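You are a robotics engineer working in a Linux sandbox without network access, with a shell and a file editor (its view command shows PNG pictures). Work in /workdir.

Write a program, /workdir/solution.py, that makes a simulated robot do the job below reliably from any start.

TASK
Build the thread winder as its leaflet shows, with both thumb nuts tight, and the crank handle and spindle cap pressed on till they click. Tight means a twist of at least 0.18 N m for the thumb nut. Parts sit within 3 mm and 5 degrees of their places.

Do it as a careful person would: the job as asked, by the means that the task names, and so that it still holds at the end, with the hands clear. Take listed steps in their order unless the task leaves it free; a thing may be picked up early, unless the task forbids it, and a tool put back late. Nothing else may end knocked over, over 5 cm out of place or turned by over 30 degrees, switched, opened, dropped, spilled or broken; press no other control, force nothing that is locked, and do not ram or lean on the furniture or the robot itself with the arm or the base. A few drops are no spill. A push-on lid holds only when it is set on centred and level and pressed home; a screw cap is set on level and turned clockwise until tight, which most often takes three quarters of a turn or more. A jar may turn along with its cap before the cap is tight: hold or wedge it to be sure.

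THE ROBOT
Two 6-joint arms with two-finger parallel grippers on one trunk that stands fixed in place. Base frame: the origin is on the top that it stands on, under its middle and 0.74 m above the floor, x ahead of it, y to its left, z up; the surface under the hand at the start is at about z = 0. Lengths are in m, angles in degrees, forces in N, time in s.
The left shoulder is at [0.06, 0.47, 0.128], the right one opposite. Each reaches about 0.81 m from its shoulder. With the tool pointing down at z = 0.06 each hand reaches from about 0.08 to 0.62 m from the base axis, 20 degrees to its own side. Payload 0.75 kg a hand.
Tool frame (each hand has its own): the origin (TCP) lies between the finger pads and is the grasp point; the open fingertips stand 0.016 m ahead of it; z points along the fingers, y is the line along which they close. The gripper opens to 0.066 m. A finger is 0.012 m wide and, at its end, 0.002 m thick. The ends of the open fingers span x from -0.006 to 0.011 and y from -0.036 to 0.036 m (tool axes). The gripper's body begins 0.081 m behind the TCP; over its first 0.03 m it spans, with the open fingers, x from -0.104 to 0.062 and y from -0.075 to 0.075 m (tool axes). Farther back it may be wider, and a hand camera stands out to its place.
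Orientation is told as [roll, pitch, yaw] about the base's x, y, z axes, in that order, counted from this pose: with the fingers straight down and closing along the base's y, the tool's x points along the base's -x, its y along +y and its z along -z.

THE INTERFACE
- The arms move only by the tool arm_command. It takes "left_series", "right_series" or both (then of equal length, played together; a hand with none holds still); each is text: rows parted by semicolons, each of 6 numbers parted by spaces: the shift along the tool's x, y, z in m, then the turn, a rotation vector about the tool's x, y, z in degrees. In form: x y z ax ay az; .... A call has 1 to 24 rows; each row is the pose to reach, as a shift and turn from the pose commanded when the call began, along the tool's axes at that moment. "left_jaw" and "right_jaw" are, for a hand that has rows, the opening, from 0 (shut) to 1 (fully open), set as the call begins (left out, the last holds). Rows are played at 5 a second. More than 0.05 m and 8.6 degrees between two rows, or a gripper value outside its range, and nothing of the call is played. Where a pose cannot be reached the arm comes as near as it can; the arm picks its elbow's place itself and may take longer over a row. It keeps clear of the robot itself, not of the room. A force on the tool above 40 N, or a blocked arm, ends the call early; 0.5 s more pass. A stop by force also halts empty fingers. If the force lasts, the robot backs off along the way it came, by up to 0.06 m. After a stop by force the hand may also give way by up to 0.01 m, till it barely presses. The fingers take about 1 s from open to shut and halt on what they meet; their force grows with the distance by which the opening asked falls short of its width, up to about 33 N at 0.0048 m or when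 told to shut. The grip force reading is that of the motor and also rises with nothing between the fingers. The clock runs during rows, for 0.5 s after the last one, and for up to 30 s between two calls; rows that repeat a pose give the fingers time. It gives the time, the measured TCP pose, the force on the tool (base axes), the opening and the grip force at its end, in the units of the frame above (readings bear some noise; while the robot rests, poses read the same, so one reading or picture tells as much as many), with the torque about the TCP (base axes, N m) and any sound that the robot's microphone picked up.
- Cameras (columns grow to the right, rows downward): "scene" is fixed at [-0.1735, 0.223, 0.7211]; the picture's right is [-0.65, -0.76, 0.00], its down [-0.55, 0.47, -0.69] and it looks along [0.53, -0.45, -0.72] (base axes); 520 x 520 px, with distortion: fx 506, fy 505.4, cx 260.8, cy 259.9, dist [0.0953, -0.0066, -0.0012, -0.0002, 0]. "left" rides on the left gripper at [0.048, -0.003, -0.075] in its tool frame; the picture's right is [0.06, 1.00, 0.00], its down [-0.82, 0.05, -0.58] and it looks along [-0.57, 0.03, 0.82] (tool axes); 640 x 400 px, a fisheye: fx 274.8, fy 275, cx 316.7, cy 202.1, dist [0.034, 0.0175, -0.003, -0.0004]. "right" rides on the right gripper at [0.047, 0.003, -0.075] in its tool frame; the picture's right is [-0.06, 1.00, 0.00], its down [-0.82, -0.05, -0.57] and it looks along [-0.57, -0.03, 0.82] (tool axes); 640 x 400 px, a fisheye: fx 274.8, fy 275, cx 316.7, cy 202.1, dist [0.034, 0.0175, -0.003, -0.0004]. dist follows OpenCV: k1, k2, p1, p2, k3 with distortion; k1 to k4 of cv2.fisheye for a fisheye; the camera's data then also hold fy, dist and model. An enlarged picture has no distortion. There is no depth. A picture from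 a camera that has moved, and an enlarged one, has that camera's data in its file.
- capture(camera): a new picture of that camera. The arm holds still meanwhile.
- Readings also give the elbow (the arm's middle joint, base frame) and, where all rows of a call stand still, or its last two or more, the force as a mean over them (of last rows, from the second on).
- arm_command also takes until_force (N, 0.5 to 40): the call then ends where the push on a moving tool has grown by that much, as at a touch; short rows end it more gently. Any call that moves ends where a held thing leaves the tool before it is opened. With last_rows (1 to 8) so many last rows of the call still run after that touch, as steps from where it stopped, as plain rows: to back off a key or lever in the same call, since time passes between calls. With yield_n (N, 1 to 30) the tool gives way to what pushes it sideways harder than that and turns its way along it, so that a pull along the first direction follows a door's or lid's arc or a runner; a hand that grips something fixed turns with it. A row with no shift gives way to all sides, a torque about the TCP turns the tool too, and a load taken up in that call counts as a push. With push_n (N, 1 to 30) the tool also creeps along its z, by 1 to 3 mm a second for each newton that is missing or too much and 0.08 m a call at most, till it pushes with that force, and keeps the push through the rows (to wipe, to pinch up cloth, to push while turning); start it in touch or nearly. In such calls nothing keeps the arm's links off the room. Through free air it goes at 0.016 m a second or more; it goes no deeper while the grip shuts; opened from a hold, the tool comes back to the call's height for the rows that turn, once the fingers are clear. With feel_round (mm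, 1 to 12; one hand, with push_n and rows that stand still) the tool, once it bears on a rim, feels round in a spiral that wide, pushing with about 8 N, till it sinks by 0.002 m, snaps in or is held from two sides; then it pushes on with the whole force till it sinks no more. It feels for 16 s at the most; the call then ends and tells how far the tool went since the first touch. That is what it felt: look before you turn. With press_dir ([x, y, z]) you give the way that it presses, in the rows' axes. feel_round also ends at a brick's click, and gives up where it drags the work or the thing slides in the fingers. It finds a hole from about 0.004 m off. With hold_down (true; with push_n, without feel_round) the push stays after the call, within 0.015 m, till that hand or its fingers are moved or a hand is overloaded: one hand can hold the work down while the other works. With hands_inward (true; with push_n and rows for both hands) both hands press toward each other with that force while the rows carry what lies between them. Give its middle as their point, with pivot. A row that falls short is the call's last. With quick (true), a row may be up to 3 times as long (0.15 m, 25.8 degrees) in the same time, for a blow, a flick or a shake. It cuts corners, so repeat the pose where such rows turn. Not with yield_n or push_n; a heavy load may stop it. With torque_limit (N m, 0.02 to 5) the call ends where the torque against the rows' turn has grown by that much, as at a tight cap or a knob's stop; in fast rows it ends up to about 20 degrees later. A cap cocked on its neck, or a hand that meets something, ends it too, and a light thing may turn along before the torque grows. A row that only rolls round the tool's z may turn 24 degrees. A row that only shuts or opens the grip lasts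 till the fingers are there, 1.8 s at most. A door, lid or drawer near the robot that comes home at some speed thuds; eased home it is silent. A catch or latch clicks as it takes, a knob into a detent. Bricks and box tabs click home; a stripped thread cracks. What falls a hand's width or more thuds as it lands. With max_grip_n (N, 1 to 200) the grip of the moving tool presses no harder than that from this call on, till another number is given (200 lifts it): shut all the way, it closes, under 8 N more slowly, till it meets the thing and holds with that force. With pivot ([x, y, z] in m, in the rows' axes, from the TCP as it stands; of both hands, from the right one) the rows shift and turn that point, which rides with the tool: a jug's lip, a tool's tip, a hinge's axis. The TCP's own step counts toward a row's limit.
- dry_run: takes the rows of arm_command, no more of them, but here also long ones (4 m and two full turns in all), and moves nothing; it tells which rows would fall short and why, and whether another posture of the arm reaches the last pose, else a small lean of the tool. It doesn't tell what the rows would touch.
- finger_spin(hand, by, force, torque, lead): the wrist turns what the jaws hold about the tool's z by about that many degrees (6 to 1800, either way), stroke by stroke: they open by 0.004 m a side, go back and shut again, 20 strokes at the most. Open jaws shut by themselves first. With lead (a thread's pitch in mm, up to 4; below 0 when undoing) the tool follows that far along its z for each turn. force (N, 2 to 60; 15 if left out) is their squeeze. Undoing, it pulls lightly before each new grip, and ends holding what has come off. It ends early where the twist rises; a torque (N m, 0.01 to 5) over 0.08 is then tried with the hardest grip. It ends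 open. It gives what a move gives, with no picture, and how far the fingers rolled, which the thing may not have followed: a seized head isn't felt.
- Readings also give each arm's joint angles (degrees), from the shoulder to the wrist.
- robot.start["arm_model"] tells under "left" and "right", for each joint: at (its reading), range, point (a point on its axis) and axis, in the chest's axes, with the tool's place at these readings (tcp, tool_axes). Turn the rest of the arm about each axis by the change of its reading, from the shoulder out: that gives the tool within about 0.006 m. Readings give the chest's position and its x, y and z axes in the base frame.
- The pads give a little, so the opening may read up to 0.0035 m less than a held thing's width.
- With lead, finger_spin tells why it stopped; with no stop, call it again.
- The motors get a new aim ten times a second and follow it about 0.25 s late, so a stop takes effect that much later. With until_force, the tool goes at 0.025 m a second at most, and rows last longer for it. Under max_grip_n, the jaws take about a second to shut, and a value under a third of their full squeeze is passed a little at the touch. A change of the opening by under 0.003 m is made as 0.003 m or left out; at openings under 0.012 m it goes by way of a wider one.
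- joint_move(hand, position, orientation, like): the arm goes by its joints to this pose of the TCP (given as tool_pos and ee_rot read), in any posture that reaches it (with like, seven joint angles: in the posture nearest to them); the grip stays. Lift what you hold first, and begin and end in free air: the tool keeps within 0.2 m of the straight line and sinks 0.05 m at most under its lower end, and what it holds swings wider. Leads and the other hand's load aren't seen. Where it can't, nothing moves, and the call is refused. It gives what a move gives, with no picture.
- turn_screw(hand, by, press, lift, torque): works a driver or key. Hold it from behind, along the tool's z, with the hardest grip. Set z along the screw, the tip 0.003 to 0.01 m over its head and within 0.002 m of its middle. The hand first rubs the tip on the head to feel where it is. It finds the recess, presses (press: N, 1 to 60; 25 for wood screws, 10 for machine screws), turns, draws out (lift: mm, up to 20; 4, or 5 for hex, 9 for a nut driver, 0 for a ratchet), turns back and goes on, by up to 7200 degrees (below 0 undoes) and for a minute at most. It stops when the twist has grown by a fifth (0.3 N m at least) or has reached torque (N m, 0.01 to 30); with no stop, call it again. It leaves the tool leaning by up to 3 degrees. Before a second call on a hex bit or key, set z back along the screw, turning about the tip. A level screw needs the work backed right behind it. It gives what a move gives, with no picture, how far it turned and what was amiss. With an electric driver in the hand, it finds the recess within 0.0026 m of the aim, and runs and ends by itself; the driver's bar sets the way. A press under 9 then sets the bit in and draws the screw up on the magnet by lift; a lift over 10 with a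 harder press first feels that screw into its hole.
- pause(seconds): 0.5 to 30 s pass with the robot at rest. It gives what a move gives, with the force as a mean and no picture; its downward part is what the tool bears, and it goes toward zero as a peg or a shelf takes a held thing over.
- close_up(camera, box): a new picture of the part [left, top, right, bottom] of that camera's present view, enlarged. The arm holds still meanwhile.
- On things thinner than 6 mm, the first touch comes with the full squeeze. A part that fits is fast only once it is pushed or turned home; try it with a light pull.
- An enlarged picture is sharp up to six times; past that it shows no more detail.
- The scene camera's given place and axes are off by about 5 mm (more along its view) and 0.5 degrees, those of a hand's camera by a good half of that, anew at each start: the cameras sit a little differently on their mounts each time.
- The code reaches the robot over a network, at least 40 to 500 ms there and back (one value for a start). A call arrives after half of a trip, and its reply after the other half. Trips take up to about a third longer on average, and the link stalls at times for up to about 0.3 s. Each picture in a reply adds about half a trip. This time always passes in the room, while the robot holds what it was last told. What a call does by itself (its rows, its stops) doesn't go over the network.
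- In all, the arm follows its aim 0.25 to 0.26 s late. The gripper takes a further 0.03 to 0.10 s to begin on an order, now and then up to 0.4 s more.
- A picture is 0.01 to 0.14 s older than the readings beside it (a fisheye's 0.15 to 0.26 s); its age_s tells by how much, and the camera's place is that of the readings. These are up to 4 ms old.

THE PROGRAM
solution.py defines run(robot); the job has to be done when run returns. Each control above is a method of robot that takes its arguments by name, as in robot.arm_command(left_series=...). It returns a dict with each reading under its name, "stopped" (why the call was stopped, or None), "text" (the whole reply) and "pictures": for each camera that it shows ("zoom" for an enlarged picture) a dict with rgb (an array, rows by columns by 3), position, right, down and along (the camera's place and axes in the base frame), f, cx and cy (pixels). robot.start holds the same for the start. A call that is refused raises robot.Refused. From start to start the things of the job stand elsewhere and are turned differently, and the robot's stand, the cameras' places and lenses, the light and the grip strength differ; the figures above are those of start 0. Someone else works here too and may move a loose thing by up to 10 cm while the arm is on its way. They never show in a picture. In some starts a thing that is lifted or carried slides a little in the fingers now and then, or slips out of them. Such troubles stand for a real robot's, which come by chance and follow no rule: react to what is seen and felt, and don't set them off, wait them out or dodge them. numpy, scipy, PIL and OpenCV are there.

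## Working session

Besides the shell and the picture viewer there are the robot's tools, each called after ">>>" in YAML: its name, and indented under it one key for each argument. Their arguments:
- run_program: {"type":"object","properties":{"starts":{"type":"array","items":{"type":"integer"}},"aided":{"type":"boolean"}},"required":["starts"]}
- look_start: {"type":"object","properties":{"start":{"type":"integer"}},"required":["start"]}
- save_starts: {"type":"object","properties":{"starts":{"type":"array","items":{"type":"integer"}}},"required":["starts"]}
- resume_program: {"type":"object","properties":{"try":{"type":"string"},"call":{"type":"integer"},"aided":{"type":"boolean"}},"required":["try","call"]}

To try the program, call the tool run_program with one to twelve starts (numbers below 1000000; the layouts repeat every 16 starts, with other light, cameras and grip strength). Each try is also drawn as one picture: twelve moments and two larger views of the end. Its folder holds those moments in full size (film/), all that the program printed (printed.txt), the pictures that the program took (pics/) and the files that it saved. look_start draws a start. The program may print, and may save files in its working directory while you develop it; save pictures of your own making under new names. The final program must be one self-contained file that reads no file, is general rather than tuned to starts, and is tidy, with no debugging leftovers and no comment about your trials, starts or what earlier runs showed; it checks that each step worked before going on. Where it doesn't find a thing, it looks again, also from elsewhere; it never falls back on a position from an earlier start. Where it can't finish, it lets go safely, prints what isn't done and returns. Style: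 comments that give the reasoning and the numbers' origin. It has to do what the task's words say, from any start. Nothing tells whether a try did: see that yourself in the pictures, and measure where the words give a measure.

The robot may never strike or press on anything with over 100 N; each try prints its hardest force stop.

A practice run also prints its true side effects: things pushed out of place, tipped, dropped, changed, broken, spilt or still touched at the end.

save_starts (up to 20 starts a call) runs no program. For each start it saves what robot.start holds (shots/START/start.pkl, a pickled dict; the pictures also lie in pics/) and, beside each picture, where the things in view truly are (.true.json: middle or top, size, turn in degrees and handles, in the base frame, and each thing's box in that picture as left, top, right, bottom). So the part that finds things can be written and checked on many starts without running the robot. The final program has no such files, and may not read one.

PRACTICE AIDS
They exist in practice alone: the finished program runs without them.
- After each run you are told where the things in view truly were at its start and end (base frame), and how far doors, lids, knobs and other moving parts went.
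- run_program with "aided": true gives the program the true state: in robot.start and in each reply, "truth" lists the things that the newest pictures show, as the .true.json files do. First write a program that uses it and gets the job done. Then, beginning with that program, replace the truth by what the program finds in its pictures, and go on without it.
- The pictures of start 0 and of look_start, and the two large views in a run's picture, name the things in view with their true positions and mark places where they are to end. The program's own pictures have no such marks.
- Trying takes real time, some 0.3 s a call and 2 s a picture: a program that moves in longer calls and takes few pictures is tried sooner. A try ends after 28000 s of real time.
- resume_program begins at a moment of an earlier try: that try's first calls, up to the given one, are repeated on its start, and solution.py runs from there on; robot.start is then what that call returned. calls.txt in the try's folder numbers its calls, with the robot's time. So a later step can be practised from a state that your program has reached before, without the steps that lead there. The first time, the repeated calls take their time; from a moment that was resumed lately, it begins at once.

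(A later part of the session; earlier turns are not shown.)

```bash
cd /workdir; cat src/a_geometry.py src/b_shapes.py
```

```text
"""Builds the thread winder in the order of its leaflet.

The arm's readings are off by degrees, while the bores leave some tenths of a millimetre, so
everything is measured with the hand's camera: edge models of the base and of the parts are fitted
to its pictures. Views of the base calibrate the joints, each part is measured again in the fingers,
and only the last centimetres are driven by the readings.

Lengths are in mm and angles in radians, unless said otherwise; a pose is a 4 x 4 matrix. A part's
origin is the middle of its underside. Sizes were measured in enlarged pictures of the parts.
"""
import cv2
import numpy as np
from numpy.linalg import inv
from scipy.spatial import ConvexHull
from scipy.spatial.transform import Rotation

DEG = np.pi / 180
UP = np.array([0.0, 0.0, 1.0])
DOWN = np.diag([-1.0, 1.0, -1.0])  # the tool's axes at zero roll, pitch and yaw


class Trouble(Exception):
    """A step that could not be done or confirmed."""


# ---------------------------------------------------------------- geometry

def frame(axes=np.eye(3), at=(0, 0, 0)):
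    pose = np.eye(4)
    pose[:3, :3], pose[:3, 3] = axes, at
    return pose


def rot(vector):
    return cv2.Rodrigues(np.asarray(vector, float))[0]


def rotvec(axes):
    return Rotation.from_matrix(axes).as_rotvec()


def twist(vector):
    return frame(rot(vector[3:]), vector[:3])


def untwist(pose):
    return np.r_[pose[:3, 3], rotvec(pose[:3, :3])]


def flat(x=0.0, y=0.0, z=0.0, yaw=0.0):
    return frame(rot([0, 0, yaw]), (x, y, z))


def apply(pose, points):
    return np.asarray(points, float) @ pose[:3, :3].T + pose[:3, 3]


def unit(vectors):
    return vectors / np.maximum(np.linalg.norm(vectors, axis=-1, keepdims=True), 1e-12)


def norm(vector):
    return float(np.linalg.norm(vector))


def yaw_of(pose):
    return np.arctan2(pose[1, 0] - pose[0, 1], pose[0, 0] + pose[1, 1])


def tilt_of(pose):
    return np.arccos(np.clip(pose[2, 2], -1, 1))


def wrap(angle, period=2 * np.pi):
    return (angle + period / 2) % period - period / 2


def nearest_rotation(matrix):
    u, _, vt = np.linalg.svd(matrix)
    return u @ vt


def ring(count, radius=1.0, z=0.0):
    angles = np.arange(count) * 2 * np.pi / count
    return np.c_[radius * np.cos(angles), radius * np.sin(angles), np.full(count, float(z))]


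def corners(xs, ys, zs):
    return [(x, y, z) for x in xs for y in ys for z in zs]


def hull(points):
    """A convex solid, as rows (normal, offset) of its bounding planes."""
    planes = ConvexHull(np.asarray(points, float)).equations
    return planes[np.unique(planes.round(6), axis=0, return_index=True)[1]]


def drum(x, y, radius, z0, z1):
    """A standing cylinder as a twelve-sided solid of about the same section."""
    sides = ring(12)
    return np.r_[np.c_[sides, -sides @ [x, y, 0] - 0.985 * radius], [[0, 0, 1, -z1], [0, 0, -1, z0]]]


def moved(solid, pose):
    normals = solid[:, :3] @ pose[:3, :3].T
    return np.c_[normals, solid[:, 3] - normals @ pose[:3, 3]]


def hidden(points, eye, solid, margin):
    """Whether the sight lines from the points to the eye cross the solid, grown by the margin."""
    a = points @ solid[:, :3].T + solid[:, 3] - margin
    b = solid[:, :3] @ eye + solid[:, 3] - margin
    cross = a / np.where(a == b, 1e-9, a - b)
    enter = np.where((a > 0) & (b <= 0), cross, 0).max(1)
    leave = np.where((a <= 0) & (b > 0), cross, 1).min(1)
    return ~((a > 0) & (b > 0)).any(1) & (enter < leave)


# ---------------------------------------------------------------- shapes

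class Shape:
    """The edges that a thing shows, the solids that hide what is behind it, and its bulk.

    Edges are sharp creases, the outlines of turned walls and the outlines of rounded ribs. The bulk
    is a cloud of points with a radius each, which the gripper has to keep clear of.
    """

    def __init__(self):
        self.creases = np.zeros((0, 13))  # point, tangent, the two faces' normals, own solid
        self.ribs = np.zeros((0, 11))  # point on the axis, tangent, outward, radius, own solid
        self.walls = []  # x, y, lower radius and height, upper radius and height, own solid
        self.solids = []
        self.bulk = np.zeros((0, 4))

    def crease(self, points, tangents, face_a, face_b):
        columns = [np.broadcast_to(c, points.shape) for c in (points, tangents, face_a, face_b)]
        self.creases = np.r_[self.creases, np.c_[(*columns, np.full(len(points), len(self.solids)))]]
        return self

    def line(self, a, b, face_a, face_b, count):
        a, b = np.array(a, float), np.array(b, float)
        return self.crease(np.linspace(a, b, 2 * count + 1)[1::2], unit(b - a), face_a, face_b)

    def rib(self, a, b, radius, outward, count):
        a, b = np.array(a, float), np.array(b, float)
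        rest = np.r_[unit(b - a), unit(np.array(outward, float)), radius, len(self.solids)]
        self.ribs = np.r_[self.ribs, np.c_[np.linspace(a, b, 2 * count + 1)[1::2], np.tile(rest, (count, 1))]]
        return self

    def circle(self, radius, z, x=0.0, y=0.0, faces=((0, 1), (0, 1))):
        out = ring(24 if radius < 6.5 else 40)
        return self.crease(out * radius + (x, y, z), np.cross(UP, out), *[out * r + UP * h for r, h in faces])

    def lathe(self, profile, x=0.0, y=0.0, smooth=()):
        """A turned piece; its profile (radius, height) runs from the foot up and in over the top."""
        profile = np.array(profile, float)
        steps = unit(np.diff(profile, axis=0))
        faces = np.r_[[[0, -1]], np.c_[steps[:, 1], -steps[:, 0]], [[0, 1]]]
        for i, (radius, z) in enumerate(profile):
            if i not in smooth:
                self.circle(radius, z, x, y, faces[i:i + 2])
        for a, b in zip(profile[:-1], profile[1:]):
            if b[1] - a[1] > 1.9:
                self.walls.append((x, y, *a, *b, len(self.solids)))
        return self.round_solid(profile[:, 0].max(), profile[0, 1], profile[-1, 1], x, y)

    def round_solid(self, radius, z0, z1, x=0.0, y=0.0):
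        self.solids.append(drum(x, y, radius, z0, z1))
        for z in np.linspace(z1, z0, int((z1 - z0) / 7) + 2):
            if radius < 4.5:
                points = np.array([[x, y, z, radius]])
            else:
                count = int(radius * 0.9) + 6
                points = np.c_[ring(count, radius, z) + (x, y, 0), np.zeros(count)]
            self.bulk = np.r_[self.bulk, points]
        return self

    def box_solid(self, xs, ys, zs):
        self.solids.append(hull(corners(xs, ys, zs)))
        top = np.array(corners(*[np.linspace(a, b, int((b - a) / 7) + 2) for a, b in (xs, ys)], zs[1:]))
        self.bulk = np.r_[self.bulk, np.c_[top, np.zeros(len(top))]]
        return self

    def rounded_box(self, xs, ys, zs, radius, pitch):
        (x0, x1), (y0, y1), (z0, z1) = [(a + radius, b - radius) for a, b in (xs, ys, zs)]
        for z, up in ((z0, -1), (z1, 1)):
            for side, x, y in ((-1, x0, y0), (1, x1, y1)):
                self.rib((x0, y, z), (x1, y, z), radius, (0, side, up), int((x1 - x0) / pitch))
                self.rib((x, y0, z), (x, y1, z), radius, (side, 0, up), int((y1 - y0) / pitch))
        return self.box_solid(*[(a + radius / 2, b - radius / 2) for a, b in (xs, ys, zs)])

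    def bore(self, radius, z):
        """The mouth of a bore, with its 1 mm chamfer."""
        return self.circle(radius + 1, z).circle(radius, z - 1)

    def teeth(self, count):
        """The top outline of a 12 mm thick gear of module 3, with a tooth on the x axis."""
        pitch = 1.5 * count
        flank = np.array([(pitch - 3.75, 2.05, 12), (pitch, 1.73, 12), (pitch + 2.4, 0.62, 12)])
        tooth = np.r_[flank * (1, -1, 1), flank[::-1]]
        outline = np.concatenate([apply(flat(yaw=k * 2 * np.pi / count), tooth) for k in range(count)])
        for a, b in zip(outline, np.roll(outline, -1, 0)):
            self.line(a, b, UP, UP, 2 if norm(b - a) > 2.5 else 1)
        self.round_solid(pitch + 2.4, 0, 11.9)
        self.solids[-1] = drum(0, 0, pitch, 0, 11.9)
        return self

    def edges(self, eye, others=()):
        """Points and tangents of the edges seen from the eye, past the other solids."""
        c, r = self.creases, self.ribs
        sight = unit(eye - c[:, :3])
        facing = np.maximum((sight * c[:, 6:9]).sum(1), (sight * c[:, 9:12]).sum(1)) > 0.03
        found = [c[facing][:, [0, 1, 2, 3, 4, 5, 12]]]
        aside = unit(np.cross(r[:, 3:6], eye - r[:, :3]))
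        lean = (aside * r[:, 6:9]).sum(1)
        rims = r[:, :3] + aside * (np.sign(lean) * r[:, 9])[:, None]
        found.append(np.c_[rims, r[:, 3:6], r[:, 10]][abs(lean) > 0.7071])
        for x, y, r0, z0, r1, z1, own in self.walls:
            dx, dy = eye[0] - x, eye[1] - y
            cosine = (r0 + (r1 - r0) / (z1 - z0) * (eye[2] - z0)) / max(np.hypot(dx, dy), 1e-6)
            count = int(np.clip((z1 - z0) / 1.5, 3, 16))
            for side in (-1, 1) if abs(cosine) < 0.9 else ():
                angle = np.arctan2(dy, dx) + side * np.arccos(cosine)
                a, b = [np.array([x + k * np.cos(angle), y + k * np.sin(angle), z]) for k, z in ((r0, z0), (r1, z1))]
                rest = np.tile(np.r_[unit(b - a), own], (count, 1))
                found.append(np.c_[np.linspace(a, b, 2 * count + 1)[1::2], rest])
        found = np.concatenate(found)
        for k, solid in enumerate(self.solids):
            found = found[(found[:, 6] == k) | ~hidden(found[:, :3], eye, solid, -0.1)]
        for solid in others:
            found = found[~hidden(found[:, :3], eye, solid, 0.8)]
        return found[:, :3], found[:, 3:6]


# The base's pins by the part that each takes: x, y, radius and height of the tip. Its plate's top is at 16.
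PINS = {"stud A": (-137.1, 0.35, 2.94, 52.25), "stud B": (58.0, 0.35, 2.94, 52.25),
        "red gear": (-82.8, 0.35, 4.0, 32.0), "white gear": (-22.27, 0.35, 4.0, 32.0),
        "green gear": (20.18, 0.35, 4.0, 32.0), "thread guide": (90.65, -41.72, 3.0, 30.1),
        "tension disc": (132.85, -35.68, 3.0, 42.05), "spool": (125.2, 30.9, 4.03, 65.5)}


def base_shape():
    shape = Shape().rounded_box((-155, 155), (-59.85, 59.85), (7, 16), 1.5, 4.2)
    for name, (x, y, radius, top) in PINS.items():
        chamfer = 1.0
        if name.endswith("gear"):
            shape.lathe([(8.8, 16), (8.8, 17.8)], x, y)
            chamfer = 1.18
        shape.lathe([(radius, 16), (radius, top - chamfer), (radius - chamfer, top)], x, y, smooth=[0])
    return shape


def bridge_shape():
    shape = Shape()
    for z, up in ((0, -UP), (7.8, UP)):
        for side in (-1, 1):
            shape.line((-109.5, 21 * side, z), (109.5, 21 * side, z), up, (0, side, 0), 60)
            shape.line((109.5 * side, -21, z), (109.5 * side, 21, z), up, (side, 0, 0), 16)
    for x, radius in ((-97.55, 3.55), (-43.25, 10.1), (59.75, 11.1), (97.55, 3.55)):
        shape.circle(radius, 7.8, x)
    return shape.box_solid((-109.5, 109.5), (-21, 21), (0, 7.8))


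def rest_shape():
    """The H of sticks under the loose bridge, in the bridge's frame; it stays when that is taken."""
    shape = Shape().box_solid((-60, 60), (-6, 6), (-10, -2))
    return shape.box_solid((-78, -60), (-32, 32), (-10, 0)).box_solid((60, 78), (-32, 32), (-10, 0))


def nut_shape():
    """A twelve-sided wheel, 26 across its flats, on a boss."""
    shape = Shape().lathe([(7.1, 0), (7.1, 4)], smooth=[1]).circle(3.2, 13)
    for k in range(12):
        turn, half = rot([0, 0, k * np.pi / 6]), np.tan(np.pi / 12)
        for r, z, a, b in ((13, 4.6, (0.7, 0, -0.7), (1, 0, 0)), (13, 12.4, (1, 0, 0), (0.7, 0, 0.7)),
                           (12.4, 13, (0.7, 0, 0.7), UP)):
            shape.line(turn @ (r, -r * half, z), turn @ (r, r * half, z), turn @ a, turn @ b, 4)
    return shape.round_solid(13.2, 4, 13)


def guide_shape():
    """A brass foot with a wire, and on that a twelve-sided eye which faces along x."""
    shape = Shape().lathe([(8.9, 0), (8.9, 15.5), (8.9, 20.5), (5.95, 23.5)])
    shape.lathe([(1.95, 23.5), (1.95, 52.5)], smooth=[0, 1])
    middle, spokes = 61.25 * UP, ring(12)[:, ::-1]
    for u, v in zip(spokes, np.roll(spokes, 1, 0)):
        for outward in (u + v, -u - v, (1, 0, 0), (-1, 0, 0)):
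            shape.rib(middle + 6.93 * u, middle + 6.93 * v, 1.9, outward, 4)
        shape.solids.append(hull([middle + (6.93 + r) * spoke + (x, 0, 0) for spoke in (u, v) for r, x, _ in ring(8, 1.75)]))
    shape.bulk = np.r_[shape.bulk, np.c_[middle + 6.93 * spokes, np.full(12, 2)]]
    return shape


def crank_shape():
    """The origin is under the hub; the arm and the knob lie toward -x."""
    shape = Shape().lathe([(12, 0), (12, 10.3), (12, 14.1), (10.8, 15.3)])
    shape.lathe([(6, 9), (9, 13.8), (9, 33.5), (6, 37.7)], -40.2, smooth=[2])
    return shape.rounded_box((-46.2, -8), (-7, 7), (0, 8.9), 1.7, 2.0)


def tube_shape(radius, height, bore):
    profile = [(radius - 0.6, 0), (radius, 0.6), (radius, height - 0.6), (radius - 0.6, height)]
    return Shape().bore(bore, height).lathe(profile, smooth=[0])


def finger_shape(gap):
    """The fingers in the tool's frame: wedges whose tips lie off its axis, toward the camera."""
    shape = Shape()
    for side in (-1, 1):
        def corner(back, near, outer):
            return (10.5 + 0.196 * back if near else 0.5 - 0.363 * back,
                    side * (gap / 2 + (1.64 + 0.452 * back if outer else 0.102 * back)), 16 - back)
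        inward = (0, -side, 0)
        shape.line(corner(0, 0, 0), corner(0, 1, 0), inward, UP, 14)
        shape.line(corner(0, 1, 0), corner(0, 1, 1), (1, 0, 0), UP, 3)
        shape.line(corner(1, 0, 0), corner(40, 0, 0), inward, (-1, 0, 0), 25)
        shape.line(corner(1, 1, 1), corner(35, 1, 1), (1, 0, 0.3), (0, side, 0), 25)
        shape.line(corner(1, 1, 0), corner(40, 1, 0), (1, 0, 0.3), inward, 12)
        shape.solids.append(hull([corner(b, n, o) for b in (0, 62) for n in (0, 1) for o in (0, 1)]))
        shape.solids.append(hull(corners((-25, 31), (side * (gap / 2 + 6), side * (gap / 2 + 32)), (-44, -81))))
    return shape


def leaflet_shape():
    """An A3 card that stands on its long edge and leans back, toward +x, at 64 degrees."""
    shape, slope = Shape(), np.array([np.cos(64 * DEG), 0, np.sin(64 * DEG)])
    face, left = np.cross(slope, (0, 1, 0)), np.array([0, 210, 0])
    shape.line(-left, left, face, face, 60)
    for corner in (left, -left):
        shape.line(corner, corner + 90 * slope, face, face, 15)
    sheet = [k * left + s * slope for k in np.linspace(-1, 1, 36) for s in np.arange(0, 298, 11)]
    shape.bulk = np.c_[sheet, np.zeros(len(sheet))]
    shape.solids.append(hull([k * left + p for k in (-1, 1) for p in (0 * slope, 297 * slope, (260, 0, 0))]))
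    return shape


class Grip:
    """A way to hold a part: its width there, and how high above its underside the fingertips end.

    across is the turn between the directions, from its y on, along which the fingers may close;
    x is where along the part they do so. A second-best way has a cost, in mm of room.
    """

    def __init__(self, width, tips, across=15, x=0.0, cost=0, play=18):
        self.width, self.tips, self.across, self.x, self.cost = width, tips, across, x, cost
        self.opening = min(width + play, 66)

    def narrow(self):
        """For a part that is hemmed in: the fingers open less and, being wedges, go less deep."""
        return Grip(self.width, self.tips + 3, self.across, self.x, self.cost + 7, 5)


class Kind:
    """What is known of one kind of thing.

    patch: colour, height, half length and half width of its top face (a disc has no length).
    period: the turn, in degrees, after which it looks the same; 0 if it is round.
    lies: how high above the table it lies while it is loose.
    """

    def __init__(self, name, shape, patch=None, period=0, *grips, count=1, lies=0):
        self.name, self.shape, self.patch, self.period = name, shape, patch, period * DEG
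        self.grips = [*grips, *[grip.narrow() for grip in grips]]
        self.count, self.lies, self.height = count, lies, shape.bulk[:, 2].max()


# Large and distinct things come first: once found, they explain what might be taken for a small one.
KINDS = {kind.name: kind for kind in (
    Kind("base", base_shape(), ("blue", 16, 155, 60), 360),
    Kind("leaflet", leaflet_shape(), ("pale", 0, 210, 0), 360),
    Kind("bridge", bridge_shape(), ("pale", 8, 109, 21), 360, Grip(42, 0.5, 180), lies=10),
    Kind("red gear", Shape().teeth(24).lathe([(9.45, 12), (9.45, 39.8), (8.25, 41)])
         .lathe([(6, 41), (6, 50.8), (4.8, 52)]), ("red", 12, 0, 36), 15, Grip(18.9, 22)),
    Kind("white gear", Shape().circle(4.3, 12).teeth(16), ("pale", 12, 0, 24), 22.5, Grip(52.8, 3, 22.5)),
    Kind("green gear", Shape().teeth(12).lathe([(10.45, 12), (10.45, 26)])
         .lathe([(6, 26), (6, 97.8), (4.8, 99)]), ("green", 12, 0, 18), 30, Grip(12, 33)),
    Kind("spool", Shape().lathe([(17, 4), (18.6, 6), (18.6, 87.8)], smooth=[0]).bore(4.35, 92)
         .lathe([(12.7, 87.8), (12.7, 92)]), ("yellow", 92, 0, 12.7), 0, Grip(37.2, 55)),
    Kind("core", tube_shape(13.4, 62, 6.3), ("yellow", 62, 0, 13.4), 0, Grip(26.8, 32)),
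    Kind("crank", crank_shape(), ("black", 15, 0, 12), 360, Grip(24, 3, 180), Grip(18, 18, x=-40.2, cost=7)),
    Kind("cap", Shape().lathe([(10.95, 0), (10.95, 9), (10.95, 12), (8, 15)]), ("green", 12, 0, 11), 0, Grip(21.9, 3)),
    Kind("thumb nut", nut_shape(), ("yellow", 13, 0, 13), 30, Grip(26, 3, 30), count=2),
    Kind("thread guide", guide_shape(), ("yellow", 20, 0, 9), 180, Grip(17.8, 6)),
    Kind("tension disc", Shape().bore(3.3, 9).lathe([(14.95, 0), (14.95, 8), (4.3, 9)], smooth=[2]),
         ("pale", 8, 0, 15), 0, Grip(29.9, 2), count=2),
    Kind("sleeve", tube_shape(7.95, 17.1, 3.25), ("black", 17, 0, 8), 0, Grip(15.9, 5), count=2),
    Kind("rest", rest_shape(), count=0))}


class Thing:
    def __init__(self, kind, pose, fitted=False):
        self.kind, self.pose, self.fitted = kind, pose, fitted

    def solids(self):
        return [moved(solid, self.pose) for solid in self.kind.shape.solids]

    def bulk(self):
        return np.c_[apply(self.pose, self.kind.shape.bulk[:, :3]), self.kind.shape.bulk[:, 3]]
```

```bash
cd /workdir; cat src/c_vision.py src/d_finder.py src/e_arm.py
```

```text
# ---------------------------------------------------------------- fitting shapes to pictures

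class View:
    """A picture (the fisheye's own or an enlarged, undistorted part) and the pose of its camera."""

    def __init__(self, picture):
        self.rgb = picture["rgb"]
        self.fisheye = picture["dist"] if picture.get("model") == "fisheye" else None
        self.focal = np.array([picture["f"], picture.get("fy", picture["f"])])
        # Laid over an enlarged picture, the fisheye's own lies 0.37 pixels up and to the left.
        self.centre = np.array([picture["cx"], picture["cy"]]) - (0 if self.fisheye is None else 0.37)
        self.size = np.array(self.rgb.shape[1::-1])
        axes = nearest_rotation(np.c_[picture["right"], picture["down"], picture["along"]])
        self.pose = frame(axes, 1000 * np.array(picture["position"]))
        self.fingers, self.cache = [], {}  # the solids of the fingers as they stood

    def pixels(self, points):
        """Where points in the camera's frame show."""
        if self.fisheye is None:
            return points[..., :2] / np.maximum(points[..., 2:], 1) * self.focal + self.centre
        radius = np.hypot(points[..., 0], points[..., 1]) + 1e-9
        angle = np.arctan2(radius, points[..., 2])
        bent = angle * np.polyval([*self.fisheye[::-1], 1], angle * angle)
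        return points[..., :2] * (bent / radius)[..., None] * self.focal + self.centre

    def project(self, points):
        return self.pixels(apply(inv(self.pose), points))

    def shows(self, pixels):
        inside = ((pixels > 3) & (pixels < self.size - 4)).all(-1)
        if self.fisheye is not None:  # the picture is black outside the lens's circle
            inside &= np.linalg.norm((pixels - self.centre) / self.focal, axis=-1) < 1.1
        return inside

    def smooth(self, sigma):
        """The square root evens out the contrast of dark and bright edges."""
        if sigma not in self.cache:
            self.cache[sigma] = cv2.GaussianBlur(22 * np.sqrt(self.rgb.astype(np.float32) + 12), (0, 0), sigma)
        return self.cache[sigma]

    def grain(self, sigma):
        """Direction (as a doubled angle) and presence of edges, spread over sigma pixels."""
        if ("grain", sigma) not in self.cache:
            image = self.smooth(0.8 if sigma < 2 else 1.2)
            gx, gy = cv2.Sobel(image, -1, 1, 0, scale=1 / 8), cv2.Sobel(image, -1, 0, 1, scale=1 / 8)
            xx, yy, xy = [np.einsum("ijk,ijk->ij", a, b) for a, b in ((gx, gx), (gy, gy), (gx, gy))]
            field = np.dstack([xx - yy, 2 * xy, xx + yy]) / (xx + yy + 30)[..., None]
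            self.cache["grain", sigma] = cv2.GaussianBlur(field, (0, 0), sigma) * sigma ** 0.7
        return self.cache["grain", sigma]


def sample(image, pixels):
    return cv2.remap(image, pixels.astype(np.float32), None, cv2.INTER_LINEAR, borderMode=cv2.BORDER_REPLICATE)


def outline(view, shape, pose, others):
    """The shape's visible edge points, with their pixels and their normals in the picture."""
    back, seen = inv(pose), inv(view.pose) @ pose
    points, tangents = shape.edges(apply(back, view.pose[:3, 3]), [moved(s, back) for s in (*others, *view.fingers)])
    ahead = apply(seen, points)
    pixels = view.pixels(ahead)
    along = unit(view.pixels(apply(seen, points + 0.1 * tangents)) - pixels)
    keep = view.shows(pixels) & (ahead[:, 2] > 5)
    return points[keep], pixels[keep], np.c_[along[keep, 1], -along[keep, 0]]


def sensitivity(view, pose, points, normals):
    """How far each edge point moves across its edge for a small twist of the shape."""
    seen = inv(view.pose) @ pose
    pixels = view.pixels(apply(seen, points))
    steps = [0.01 * axis for axis in np.eye(3)] + [1e-4 * np.cross(axis, points) for axis in np.eye(3)]
    shifts = [((view.pixels(apply(seen, points + step)) - pixels) * normals).sum(1) for step in steps]
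    return np.transpose(shifts) / np.repeat([0.01, 1e-4], 3)


def nearest_edges(view, pixels, normals, reach):
    """Offset and clearness (0 to 1) of the best edge within reach of each point, along its normal."""
    offsets = np.arange(-reach - 1, reach + 1.01, 0.5)
    probes = pixels[:, None] + offsets[:, None] * normals[:, None]
    along = np.c_[-normals[:, 1], normals[:, 0]][:, None]
    profile = sum(sample(view.smooth(0.7), probes + k * along) for k in (-1.2, 0, 1.2)) / 3
    slope = np.linalg.norm(profile[:, 2:] - profile[:, :-2], axis=-1)
    before, here, after = slope[:, :-2], slope[:, 1:-1], slope[:, 2:]
    clear = np.where((here >= before) & (here > after) & (here > 2), here / (here + 8), 0)
    best = np.arange(len(pixels)), (clear * np.exp(-2 * (offsets[2:-2] / reach) ** 2)).argmax(1)
    bend = np.minimum(before[best] - 2 * here[best] + after[best], -1e-6)
    return np.where(clear[best] > 0, offsets[2:-2][best[1]] + (before[best] - after[best]) / bend / 4, 0), clear[best]


class Fit:
    """A pose, the share of the expected edges that was found there, and how well they fix it."""

    def __init__(self, pose, share=0.0, information=np.zeros((6, 6)), count=0):
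        self.pose, self.share, self.information, self.count = pose, share, information, count


def spread(shift, tilt=0.0, yaw=0.0, height=None):
    """Standard deviations for a pose, from mm and degrees."""
    return np.maximum([shift, shift, shift if height is None else height, tilt * DEG, tilt * DEG, yaw * DEG], 1e-5)


def refine(shape, pose, views, doubt, others=(), prior=None, reaches=(6, 4, 2.5, 2)):
    """Robust least squares of the distances to the nearest edges, with the prior pose as a soft tie."""
    prior = pose if prior is None else prior
    for reach in reaches:
        rows = []
        for view in views:
            points, pixels, normals = outline(view, shape, pose, others)
            if len(points):
                rows.append(np.c_[sensitivity(view, pose, points, normals),
                                  np.transpose(nearest_edges(view, pixels, normals, reach))])
        if not rows:
            return Fit(pose)
        rows = np.concatenate(rows)
        moves, offsets, clear = rows[:, :6], rows[:, 6], rows[:, 7]
        pull, step = untwist(inv(prior) @ pose) / doubt ** 2, np.zeros(6)
        for _ in range(5):
            weights = clear / (1 + (4 * (offsets - moves @ step) / reach) ** 2) / (reach / 2) ** 2
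            information = moves.T @ (moves * weights[:, None])
            step = np.linalg.solve(information + np.diag(doubt ** -2), moves.T @ (weights * offsets) - pull)
        pose = pose @ twist(step)
    return Fit(pose, np.mean((abs(offsets - moves @ step) < 0.8) & (clear > 0.25)), information, len(rows))


def search(shape, pose, views, doubt, others=(), seed=0):
    """A random search, from blurred to sharp, for the pose whose edges lie best on the pictures'."""
    random = np.random.default_rng(seed)
    seen, speed = [], np.full(6, 1e-9)
    for view in views:
        points, _, normals = outline(view, shape, pose, others)
        some = random.permutation(len(points))[:200]
        if len(some) > 8:
            n = normals[some]
            seen.append((view, points[some], np.c_[n[:, 0] ** 2 - n[:, 1] ** 2, 2 * n.prod(1), np.full(len(n), 0.3)]))
            speed = np.maximum(speed, np.sqrt((sensitivity(view, pose, points[some], n) ** 2).mean(0)))
    if not seen:
        return pose
    trials = np.r_[np.zeros((1, 6)), random.normal(size=(1200, 6)) * doubt]
    for blur in [b for b in (12, 6, 3) if b < norm(speed * doubt) / 3] + [1.5]:
        for narrowing in (0.8, 0.4):
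            turns, scores = Rotation.from_rotvec(trials[:, 3:]).as_matrix(), 0
            for view, points, wanted in seen:
                there = inv(view.pose) @ pose
                ahead = points @ (there[:3, :3] @ turns).transpose(0, 2, 1) + apply(there, trials[:, :3])[:, None]
                scores = scores + np.einsum("ijk,jk->i", sample(view.grain(blur), view.pixels(ahead)), wanted)
            best = trials[np.argsort(-scores * np.exp(-0.02 * ((trials / doubt) ** 2).sum(1)))[:30]]
            step = np.minimum(blur * narrowing / speed, 0.4 * doubt)
            trials = np.r_[best, np.repeat(best, 12, 0) + random.normal(size=(360, 6)) * step]
    return pose @ twist(best[0])


def locate(shape, pose, views, doubt, others=(), enough=0.7, tries=2):
    """The best fit near the pose; further searches only while too few of the edges match."""
    best = Fit(pose)
    for seed in range(tries):
        fit = refine(shape, search(shape, pose, views, doubt, others, seed), views, doubt, others, pose)
        best = max(best, fit, key=lambda f: f.share)
        if best.share >= enough:
            break
    return best


# ---------------------------------------------------------------- finding things

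CELL = 2.0  # of the top view in which colour patches are sought
TABLE = np.dstack(np.meshgrid(np.arange(-20, 640, CELL), np.arange(-720, 260, CELL), indexing="ij"))
# Farther from the right shoulder nothing can be grasped; what lies there belongs to other work.
IN_REACH = np.linalg.norm(TABLE - (60, -470), axis=2) < 745


def colours(view):
    """Masks (1 or -1) by colour, from the logarithms of red and blue over green, counted from the table's wood.

    So counted, grey things have about (-0.15, 0.2) and yellow ones a sum under -0.3. In full sun, white
    clips in all three channels and yellow in two; the wood in one at most. Under "any" stands the tint.
    """
    if "colours" not in view.cache:
        light = np.log(cv2.GaussianBlur(view.rgb.astype(np.float32), (0, 0), 0.7) + 8)
        tint = np.dstack([light[..., 0] - light[..., 1], light[..., 2] - light[..., 1], light.mean(2)])
        wood = tint[(abs(tint - (0.15, -0.25, 5)) < (0.14, 0.15, 1)).all(2)]
        red, blue, bright = np.moveaxis(tint - (np.median(wood, axis=0) if len(wood) else (0.11, -0.19, 5)), 2, 0)
        grey = (red - blue < -0.22) & (abs(red + blue - 0.05) < 0.15)
        yellow = (red + blue < -0.2) & (red - blue > -0.1) | (view.rgb[..., :2].min(2) > 246)
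        masks = {"blue": (red < -0.24) & (blue > 0.22), "red": (red > 0.3) & (blue > 0.05),
                 "green": (red < -0.35) & (blue < 0.05), "yellow": yellow,
                 "pale": grey & (bright > -0.15) | (view.rgb.min(2) > 235), "black": grey & (bright < -0.4)}
        view.cache["colours"] = {name: np.float32(2 * mask - 1) for name, mask in masks.items()}
        view.cache["colours"]["any"] = np.float32(np.dstack([red, blue, bright / 2]))
    return view.cache["colours"]


def top_view(views, colour, height):
    """The colour's mask in the plane at that height, from above; 0 where no view shows it."""
    plane, total, weights = np.dstack([TABLE, np.full(TABLE.shape[:2], height)]), 0, 1e-3
    for view in views:
        if "free" not in view.cache:
            coarse = np.dstack(np.meshgrid(*[np.arange(0, n, 4) + 1.5 for n in view.size])).reshape(-1, 2)
            far = apply(view.pose, 150 * unit(np.c_[(coarse - view.centre) / view.focal, np.ones(len(coarse))]))
            free = ~np.any([hidden(far, view.pose[:3, 3], solid, 1.0) for solid in view.fingers], axis=0)
            view.cache["free"] = cv2.resize(free.reshape(view.size[1] // 4, -1).astype(np.float32), tuple(view.size))
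        pixels = view.project(plane)
        # A steep view counts more: less is hidden in it.
        weight = sample(view.cache["free"], pixels) * view.shows(pixels) * unit(view.pose[:3, 3] - plane)[..., 2] ** 6
        total = total + weight[..., None] * np.atleast_3d(sample(colours(view)[colour], pixels))
        weights = weights + weight[..., None]
    return total / weights


def patches(kind, views, least=0.35, any_colour=False):
    """Poses where the views show a patch like the kind's top face, with another colour round it; best first.

    A patch of any colour scores by how much of the tint's spread lies between its face and its rim.
    """
    colour, height, length, width = kind.patch
    plane = top_view(views, "any" if any_colour else colour, height + kind.lies)
    extent = int((np.hypot(length, width) + 10) / CELL)
    grid = CELL * np.dstack(np.meshgrid(*[np.arange(-extent, extent + 1)] * 2, indexing="ij"))
    yaws = np.arange(0, np.pi, min(0.12, 7 / length)) if length else [0.0]
    if width == 0:  # the leaflet faces the robot, so its foot runs across
        yaws = np.pi / 2 + np.arange(-0.5, 0.5, 0.025)

    def mean(image, *areas):
        kernel = sum(sign * area / area.sum() for sign, area in areas) / 2
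        return np.atleast_3d(cv2.filter2D(image, -1, kernel, borderType=cv2.BORDER_CONSTANT))

    scores = []
    for yaw in yaws:
        along, aside = np.moveaxis(grid @ rot([0, 0, yaw])[:2, :2], 2, 0)
        out = np.maximum(abs(along) - length, abs(aside) - width) if length else np.hypot(along, aside) - width
        face, rim = out < -0.5, (out > 2) & (out < 8)
        if width == 0:
            face, rim = [(abs(along) < length) & (abs(aside - middle) < 5) for middle in (-5, 7)]
        step = mean(plane, (1, face), (-1, rim))
        if any_colour:
            variance = mean(plane ** 2, (1, face), (1, rim)) - mean(plane, (1, face), (1, rim)) ** 2
            step = step ** 2 / (variance.sum(2, keepdims=True) + 0.003)
        scores.append(step.sum(2))
    turn, score = np.argmax(scores, axis=0), np.max(scores, axis=0)
    peaks = np.argwhere(IN_REACH & (score > least) & (score == cv2.dilate(score, np.ones((9, 9)))))
    found = [(score[i, j], flat(*TABLE[i, j], kind.lies, yaws[turn[i, j]] - (np.pi / 2 if width == 0 else 0)))
             for i, j in peaks]
    return sorted(found, key=lambda f: -f[0])


def identify(kind, pose, views, others=(), shift=2.5, tilt=0.3):
    """Fits the kind near a patch; the patch tells nothing of a turn, or only of half a turn."""
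    long = kind.patch[2] > 0
    if long:
        turns, yaw = [0] if kind.name == "leaflet" else [0, np.pi], 3
    else:
        # The guide's thin eye draws a fit in only from close by.
        count = int(np.ceil(kind.period / (15 if kind.name == "thread guide" else 45) / DEG - 0.01)) or 1
        turns, yaw = np.arange(count) * kind.period / count, kind.period / count / DEG / 2
    doubt = spread(2 * shift if long else shift, tilt, yaw, 0.6 * shift + 0.4 * kind.lies)
    fits = [locate(kind.shape, pose @ flat(yaw=turn), views, doubt, others, tries=1 + long) for turn in turns]
    return max(fits, key=lambda fit: fit.share)


def recognise(views, things, misses, any_colour=False):
    """The things, and with them what the views show of each kind that is still missing.

    A patch's score and the share of matching edges sum to 1.3 to 1.9 for a part, and seldom to
    more than 1.2 for what only looks like it. Without the colour's help, nearly all rests on the edges.
    The misses are places where a closer look did not find what was expected; others go before them.
    """
    things, (tries, share, total) = list(things), (9, 0.65, 1.05) if any_colour else (4, 0.47, 1.2)
    for kind in KINDS.values():
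        wanted, found = kind.count - sum(thing.kind is kind for thing in things), []
        solids = [solid for thing in things for solid in thing.solids()]
        free = [(score, pose) for score, pose in (patches(kind, views, 0.35, any_colour) if wanted > 0 else ())
                if not any(hidden(pose[None, :3, 3] + UP, pose[:3, 3] + 300 * UP, solid, 0)[0] for solid in solids)]
        for score, pose in free[:wanted + tries]:
            fit = identify(kind, pose, views, solids)
            log("    candidate", kind.name, "%.2f %.2f n %d" % (score, fit.share, fit.count), fit.pose[:3, 3])  # dev
            fresh = all(norm((fit.pose - other)[:2, 3]) > kind.patch[3] for _, other in found)
            if fresh and fit.share > share and fit.count > 40 and score + fit.share > total:
                missed = sum(miss.kind is kind and norm((fit.pose - miss.pose)[:2, 3]) < 10 for miss in misses)
                found.append((fit.share + score * (not any_colour) - 0.5 * missed, fit.pose))
            if sum(merit > 1.5 for merit, _ in found) >= wanted:
                break
        things += [Thing(kind, pose) for _, pose in sorted(found, key=lambda f: -f[0])[:wanted]]
    return things


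# ---------------------------------------------------------------- the arm

JOINTS = [0, 1, 3, 4, 5, 6]  # the third of the seven readings is no joint


class Kinematics:
    """The arm's joints as the start's model gives them."""

    def __init__(self, start, side):
        model, chest = start["arm_model"][side], 1000 * np.array(start["chest position"])
        self.zero = DEG * np.array(model["at"])[JOINTS]
        self.limits = DEG * np.array(model["range"])[JOINTS].T
        self.axes = unit(np.array(model["axis"])[JOINTS])
        self.points = 1000 * np.array(model["point"])[JOINTS] + chest
        self.tool = frame(nearest_rotation(np.transpose(model["tool_axes"])), 1000 * np.array(model["tcp"]) + chest)

    def forward(self, joints):
        """The tool's pose and its Jacobian."""
        turn, shift, axes, points = np.eye(3), np.zeros(3), [], []
        for axis, point, angle in zip(self.axes, self.points, joints - self.zero):
            axes.append(turn @ axis)
            points.append(turn @ point + shift)
            turn = turn @ rot(axis * angle)
            shift = points[-1] - turn @ point
        pose = frame(turn, shift) @ self.tool
        return pose, np.c_[np.cross(axes, pose[:3, 3] - points), axes].T

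    def solve(self, goal, joints):
        """The joint angles near the given ones that reach the goal, or None."""
        for _ in range(30):
            pose, jacobian = self.forward(joints)
            error = np.r_[goal[:3, 3] - pose[:3, 3], rotvec(goal[:3, :3] @ pose[:3, :3].T)]
            if norm(error[:3]) < 0.002 and norm(error[3:]) < 1e-5:
                return joints
            step = np.linalg.solve(jacobian, error)
            joints = joints + step / max(1, abs(step).max() / 0.4)
        return None


class Calibration:
    """Joint offsets and the camera's mount, fitted so that all views of the base agree.

    The readings are off by degrees, but nearly all of that is one fixed offset in each joint.
    """

    def __init__(self, kinematics, mount):
        self.kinematics, self.offsets = kinematics, np.zeros(6)
        self.mount = self.finger_mount = mount
        self.bases, self.sightings = [], []

    def add(self, joints, camera, fit):
        """Takes in the base as fitted from this camera pose."""
        seen = inv(fit.pose) @ camera
        # Neighbouring edge points err alike, hence the factor; 0.3 mm and 0.08 degrees is the arm's play.
        lever = carried(fit.pose, camera)
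        doubt = 8 * lever @ inv(fit.information + np.diag(spread(30, 10, 10) ** -2)) @ lever.T
        weight = inv(doubt + np.diag(spread(0.3, 0.08, 0.08) ** 2))
        self.sightings.append((joints, seen, weight, len(self.bases) - 1))
        for _ in range(4):
            self.improve()

    def improve(self):
        # Ties to what is known beforehand: small offsets, the mount as seen at the fingers, and
        # a base that lies flat on the table.
        doubts = np.concatenate([np.full(6, 3 * DEG), spread(0.5, 0.3, 0.3)] + [spread(1e3, 0.05, 1e3, 0.5)] * len(self.bases))
        known = [self.offsets, untwist(inv(self.finger_mount) @ self.mount)]
        known += [untwist(inv(flat(b[0, 3], b[1, 3], 0, yaw_of(b))) @ b) for b in self.bases]
        normal, pull = np.diag(doubts ** -2), -np.concatenate(known) / doubts ** 2
        for joints, seen, weight, index in self.sightings:
            tool, jacobian = self.kinematics.forward(joints + self.offsets)
            camera, base = tool @ self.mount, self.bases[index]
            error = untwist(inv(camera) @ base @ seen)
            effect = np.zeros((6, len(doubts)))
            effect[:, :6] = carried(frame(at=tool[:3, 3]), camera) @ jacobian
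            effect[:, 6:12] = np.eye(6)
            effect[:, 12 + 6 * index:18 + 6 * index] = -carried(base, camera)
            trust = weight / (1 + error @ weight @ error / 20)
            normal += effect.T @ trust @ effect
            pull += effect.T @ trust @ error
        step = np.linalg.solve(normal, pull).reshape(-1, 6)
        self.offsets = self.offsets + step[0]
        self.mount = self.mount @ twist(step[1])
        self.bases = [base @ twist(change) for base, change in zip(self.bases, step[2:])]


def carried(source, target):
    """Turns a small twist of one frame into that of another frame which is fixed to it."""
    between = inv(target) @ source
    matrix = np.kron(np.eye(2), between[:3, :3])
    matrix[:3, 3:] = np.cross(between[:3, 3], between[:3, :3].T).T
    return matrix
```

```bash
cd /workdir; cat src/f_hand.py src/g_plan.py src/i_run.py
```

```text
class Hand:
    """The right arm, steered joint by joint, and its camera.

    A joint rests anywhere within the slack of its friction around its aim plus a sag. So each move
    aims past the goal by that slack, and its last row goes back to the middle, where nothing creeps.
    The sag changes with posture and load, and is learnt from where the joints come to rest.
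    """

    SLACK = DEG * np.array([0.3, 0.6, 0.42, 0.15, 0.15, 0.2])  # half the gap between rests from either side
    SAG = DEG * np.array([0, 1.0, 0.55, 0, 0, 0])  # the middle of that gap, on average over the table
    STIFFNESS = 1000 * np.array([70, 115, 130, 70, 22, 22])  # N mm a radian, from pressing on the table

    def __init__(self, robot):
        self.robot, self.kinematics = robot, Kinematics(robot.start, "right")
        self.clicks = 0
        self.take(robot.start)
        self.forget_aim()
        self.lens = View(robot.start["pictures"]["right"])
        self.calibration = Calibration(self.kinematics, inv(self.kinematics.forward(self.read)[0]) @ self.lens.pose)

    def take(self, reply):
        """The tool's pose is read more finely than the joints are, so they are worked back from it."""
        axes = Rotation.from_euler("xyz", reply["right_ee_rot"], degrees=True).as_matrix() @ DOWN
        rough = DEG * np.array(reply["right_joint angles"])[JOINTS]
        fine = self.kinematics.solve(frame(axes, 1000 * np.array(reply["right_tool_pos"])), rough)
        self.read = rough if fine is None else fine
        self.reply, self.gap = reply, 1000 * reply["right_finger_gap"]
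        self.twist = -axes[:, 2] @ reply["right_torque"]  # N m against a clockwise roll
        self.clicks += "snap" in str(reply.get("heard"))
        return reply

    def forget_aim(self):
        """Rows count from the robot's own aim, which no reading tells; stops and many grips shift it."""
        self.sag = self.SAG
        self.aim, self.aim_known = self.read - self.sag, False

    @property
    def joints(self):
        return self.read + self.calibration.offsets

    @property
    def pose(self):
        return self.kinematics.forward(self.joints)[0]

    def reach(self, goal, near=None, margin=DEG):
        """Joint angles for the pose, or None. Plans keep off the joints' ends, and 7 mm short of a straight arm."""
        if near is None:
            dx, dy, _ = apply(goal, (0, 0, -200)) - self.kinematics.points[0]
            bearing = np.arctan2(dy, dx)
            near = np.array([bearing, 0.5, 1.1, 0, 1.6, wrap(bearing - yaw_of(goal @ frame(DOWN)))])
        joints = self.kinematics.solve(goal, near)
        if joints is None:
            return None
        low, high = self.kinematics.limits + margin * np.array([[3, 3, 17, 3, 3, 3], [-3, -3, -3, -3, -8, -3]])
        read = joints - self.calibration.offsets
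        return joints if (read > low).all() and (read < high).all() and joints[2] > low[2] else None

    def play(self, aims, pace=40, **options):
        """Plays joint aims as rows, with more rows between them where a step would be too long."""
        forward, rows, last = self.kinematics.forward, [], self.aim
        for aim in aims:
            speeds = np.array([forward(joints)[1] @ (aim - last) for joints in np.linspace(last, aim, 5)])
            count = int(np.linalg.norm(speeds.reshape(-1, 2, 3) / [[pace], [7.4 * DEG]], axis=2).max()) + 1
            rows += list(np.linspace(last, aim, count + 1)[1:])
            last = aim
        for part in np.array_split(rows, (len(rows) + 23) // 24):
            back = inv(forward(self.aim)[0])
            steps = [untwist(back @ forward(aim)[0]) / np.repeat([1000, DEG], 3) for aim in part]
            self.take(self.robot.arm_command(right_series="; ".join(" ".join(f"{v:.6f}" for v in s) for s in steps), **options))
            self.aim = part[-1]
            log("      play", len(part), "t", self.reply["time_s"], "F", self.reply["right_contact_force"], "gap %.1f" % self.gap, "off", (self.read - self.aim - self.sag) / DEG, self.reply["stopped"] or "", *extra(self.reply))  # dev
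            if self.reply["stopped"] or "out of reach" in self.reply["text"]:
                self.forget_aim()
                return False
        return True

    def swing(self, pose):
        """Goes by the joints to a pose as it is read; the aim is then known for certain."""
        angles = Rotation.from_matrix(pose[:3, :3] @ DOWN).as_euler("xyz", degrees=True)
        self.take(self.robot.joint_move(hand="right", position=list(pose[:3, 3] / 1000), orientation=list(angles),
                                        like=self.reply["right_joint angles"]))
        aim = self.kinematics.solve(pose, self.read)
        self.aim, self.aim_known = self.read - self.sag if aim is None else aim, True
        self.rest()

    def follow(self, path, learn=True, **options):
        """Moves through the joint angles of the path."""
        aims, last = [], self.joints
        for joints in path:
            way = np.sign(joints - last) * (abs(joints - last) > 0.06 * DEG)
            middle = joints - self.calibration.offsets - self.sag
            aims.append(middle + way * self.SLACK)
            last = joints
        done = self.play(aims + [aims[-1], middle], **options)
        miss = path[-1] - self.joints
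        if done and learn and abs(miss).max() < 2 * DEG:
            self.sag = self.sag - 0.3 * miss * abs(way)
        return done

    def through(self, poses):
        path = [self.joints]
        for pose in poses:
            path.append(self.reach(pose, path[-1], 0))
            if path[-1] is None:
                raise Trouble("a pose on the way is out of reach")
        return path[1:]

    def line(self, goal, step=12, **options):
        """Moves the tool straight to the pose."""
        start = self.pose
        change = untwist(inv(start) @ goal)
        shares = np.linspace(0, 1, int(max(norm(change[:3]) / step, norm(change[3:]) / (7 * DEG))) + 2)[1:]
        return self.follow(self.through([start @ twist(share * change) for share in shares]), **options)

    def error(self, goal, points):
        """How far the worst of these points of the tool is from its place; height counts a third."""
        return np.linalg.norm((apply(self.pose, points) - apply(goal, points)) * (1, 1, 1 / 3), axis=1).max()

    def settle(self, goal, points, within, tries=5, learn=True):
        """Moves to the pose again and again, until the points lie within that of their places; gives the error."""
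        going = self.line(goal, learn=learn)
        trace = [self.error(goal, points)]  # dev
        for _ in range(tries):
            if not going or self.error(goal, points) < within:
                break
            going = self.line(goal)
            trace.append(self.error(goal, points))  # dev
        log("    settle", np.array(trace), "sag", self.sag / DEG)  # dev
        return self.error(goal, points)

    def press(self, goal, force):
        """Aims at the pose with a downward force on top; aiming deeper instead would push sideways too."""
        joints = self.through([goal])[0]
        aim = joints - self.calibration.offsets - self.sag - force * self.kinematics.forward(joints)[1][2] / self.STIFFNESS
        return self.play([aim, aim], pace=3)

    def jaws(self, gap, **options):
        self.play([self.aim], right_jaw=min(gap / 66, 1), **options)
        return self.gap

    def roll(self, poses, gap):
        """Sets the fingers and gives them 0.6 s, then rolls through the poses; the wrist stays wound up."""
        path = self.through(poses)
        way = np.sign(path[-1][5] - self.joints[5]) * np.eye(6)[5]
        aims = [joints - self.calibration.offsets - self.sag + way * self.SLACK for joints in path]
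        if gap is None:
            return self.play(aims)
        return self.play([self.aim] * 3 + aims, right_jaw=gap / 66)

    def rest(self):
        self.take(self.robot.pause(seconds=0.5))

    def box(self, points, least=90):
        """A square part of the camera's picture that holds the points."""
        self.lens.pose = self.pose @ self.calibration.mount
        pixels = self.lens.project(np.asarray(points))
        half = np.clip(np.ptp(pixels, axis=0).max() / 2 + 8, least, 180)
        middle = np.clip((pixels.min(0) + pixels.max(0)) / 2, np.array([60, 0]) + half, np.array([580, 400]) - half)
        return [int(v) for v in np.r_[middle - half, middle + half]]

    def look(self, *boxes):
        """Enlarged pictures (the whole one for None); taken again if a joint slipped meanwhile."""
        for _ in range(3):
            before = self.pose
            views = [View(self.robot.close_up(camera="right", box=box)["pictures"]["zoom"] if box else
                          self.robot.capture(camera="right")["pictures"]["right"]) for box in boxes]
            self.rest()
            if self.error(before, [(0, 0, 60)]) < 0.5:
                break
            log("    look again", self.error(before, [(0, 0, 60)]))  # dev
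        for view in views:
            view.pose = self.pose @ self.calibration.mount
            view.fingers = [moved(solid, self.pose) for solid in finger_shape(self.gap).solids]
        return views


# ---------------------------------------------------------------- planning

PAD = 4.5  # the middle of the pads lies this far off the tool's axis, toward the camera
BODY = [corners((-104, 62), (-75, 75), (-81, -111)),  # as the robot's data give it
        corners((30, 68), (-22, 22), (-62, -100)),  # the camera
        corners((-55, 55), (-55, 55), (-111, -245))]  # the wrist


class Room:
    """Tells how far the gripper, and what it holds, stay from the things, the table and the robot itself.

    The robot's own limits are from dry runs: the first joint stops at 76.7 degrees and the elbow at
    161, a slim outline of the gripper is kept out of an eight-sided block about the arm's foot, and
    the camera's mast stands at the origin.
    """

    MAST = np.array([(0, 0, z, 50) for z in range(0, 400, 15)])

    def __init__(self, hand, things, gap, load=()):
        self.hand, self.bulk = hand, np.concatenate([thing.bulk() for thing in things] + [self.MAST])
        solids = finger_shape(gap).solids + [hull(box) for box in BODY] + list(load)
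        self.planes, self.starts = np.concatenate(solids), np.cumsum([0] + [len(solid) for solid in solids[:-1]])
        self.outline = corners((-25, 31), (-68, 68), [-83]) + corners((-102, -60, 50), (-21, 21), [-81])
        for back in range(0, 91, 15):
            side = gap / 2 - 1 + 0.3 * back
            self.outline += corners((2.8 - 0.36 * back, 2.8 + 0.28 * back), (-side, side), [16 - back])

    def own(self, joints):
        """The robot goes by the aim, not by where the arm truly is."""
        kinematics, aim = self.hand.kinematics, joints - self.hand.calibration.offsets - self.hand.sag
        x, y, z = abs(apply(kinematics.forward(aim)[0], self.outline) - kinematics.points[0] * (1, 1, 0)).T
        foot = np.max([x - 114, y - 103, (x + y) / np.sqrt(2) - 120, z - 92.4], axis=0).min()
        return min(foot, 400 * (76.3 * DEG - aim[0]), 200 * (160.5 * DEG - aim[2]))

    def at(self, joints, floor=-np.inf):
        """What lies wholly under the floor does not count."""
        tool = self.hand.kinematics.forward(joints)[0]
        near = (self.bulk[:, 2] > floor) & (np.hypot(*(self.bulk[:, :2] - tool[:2, 3]).T) < 260)
        points = apply(inv(tool), self.bulk[near, :3])
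        distances = np.maximum.reduceat(points @ self.planes[:, :3].T + self.planes[:, 3], self.starts, axis=1)
        things = (distances.min(1) - self.bulk[near, 3]).min(initial=99)
        return min(things, apply(tool, np.concatenate(BODY))[:, 2].min(), self.own(joints))

    def ease(self, floor, tool, *aways):
        """The room on the straight ways between the poses: 14 mm are plenty, and under 2 mm is a risk."""
        joints = self.hand.reach(tool)
        ends = [None if joints is None else self.hand.reach(away, joints) for away in aways]
        if any(end is None for end in ends):
            return -99
        steps = [joints] + [step for end in ends for step in np.linspace(end, joints, 3, False)]
        # A wrist near the end of its roll and a nearly straight elbow leave little for corrections.
        roll, elbow = abs(joints[5]) / DEG, min(step[2] for step in steps) / DEG
        strain = 0.005 * roll + 0.1 * max(0, roll - 150) + 0.15 * max(0, 35 - elbow)
        room = min(14, *[self.at(step, floor) for step in steps])
        return room - 3 * max(0, 2 - room) - strain


def posed(x, y, z, pitch=0, yaw=0):
    """A pose of the tool, with the angles in degrees."""
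    return frame(rot([0, 0, yaw * DEG]) @ rot([0, pitch * DEG, 0]) @ DOWN, (x, y, z))


def lifted(pose, by):
    return flat(z=by) @ pose


def backed(tool, by):
    return tool @ flat(z=-by)


class Grasp:
    """The tool's pose on a part; a positive pitch leans the body toward the camera's side."""

    def __init__(self, kind, grip, yaw, pitch):
        axes = rot([0, 0, yaw]) @ rot([0, -pitch, 0]) @ DOWN
        depth = np.clip((kind.height - grip.tips) / 2, 3, 8)
        tool = frame(axes, (grip.x, 0, 0) - axes @ (PAD, 0, 16 - depth))
        self.tool = lifted(tool, grip.tips - apply(tool, [(0, 0, 16), (11, 0, 16)])[:, 2].min())
        self.grip, self.hover = grip, max(45, kind.height - grip.tips + 15)

    def ease(self, room, part, rise):
        """The room for coming at the part in that pose along the tool, and for lifting it."""
        tool = part @ self.tool
        return room.ease(part[2, 3] + self.grip.tips - 1, tool, backed(tool, self.hover), *[lifted(tool, rise)][:rise > 0])


def raised(hand, joints, level):
    """The same pose at that height, drawn in toward the shoulder as far as the reach asks."""
    pose = hand.kinematics.forward(joints)[0]
    inward = np.r_[unit((hand.kinematics.points[0] - pose[:3, 3])[:2]), 0]
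    for shift in range(0, 240, 12):
        found = hand.reach(frame(at=shift * inward + UP * max(level - pose[2, 3], 0)) @ pose, joints)
        if found is not None:
            return found
    return joints


def between(a, b, step=2.5 * DEG):
    """Joint angles from a to b; the wrist's joints swing things less than the arm's do."""
    return np.linspace(a, b, int(abs((b - a) * (1, 1, 1, 0.4, 0.4, 0.4)).max() / step) + 2)[1:]


def route(hand, room, goal, least=0):
    """Up, across and down to the goal's joint angles, no higher than it takes to pass with room to spare."""
    start, ways = hand.joints, []
    low = min(hand.kinematics.forward(joints)[0][2, 3] for joints in (start, goal))
    ends = room.at(start), room.at(goal)
    for rise in [r for r in (0, 20, 45, 75, 110, 150) if r >= least]:
        way = [start, raised(hand, start, low + rise), raised(hand, goal, low + rise), goal]
        steps = np.concatenate([between(a, b) for a, b in zip(way[:-1], way[1:])])
        places = np.array([hand.kinematics.forward(joints)[0][:3, 3] for joints in (start, *steps, goal)])
        # 18 mm are wanted on the way, and less only close to an end that has less itself.
        wanted = np.min([0.8 * end + 0.15 * np.linalg.norm(places[1:-1] - place, axis=1)
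                         for end, place in zip(ends, places[[0, -1]])], axis=0)
        ways.append((min(np.array([room.at(joints) for joints in steps]) - np.minimum(wanted, 18)), way))
        if ways[-1][0] >= 0:
            break
    spare, way = max(ways, key=lambda w: w[0])
    log("    route rise", rise, "spare %.1f" % spare, "ends", np.array(ends))  # dev
    return way[1:]




def run(robot):
    builder, places, done = Builder(robot), leaflet_steps(), 0
    try:
        robot.joint_move(hand="left", position=[0.2, 0.4, 0.28], orientation=[0, 0, 0])
        builder.calibrate()
        builder.survey()
        for place in places:
            builder.mount(place)
            done += 1
    except (Trouble, robot.Refused) as trouble:
        print(f"Stopped: {trouble}. Not done: {', '.join(place.kind.name for place in places[done:])}.")
    try:
        if builder.held:
            builder.put_back(places[done])
        builder.travel(posed(*LOOKOUTS[0]), 66, 150)
    except (Trouble, robot.Refused) as trouble:
        print(f"The hand may not be clear: {trouble}.")
```

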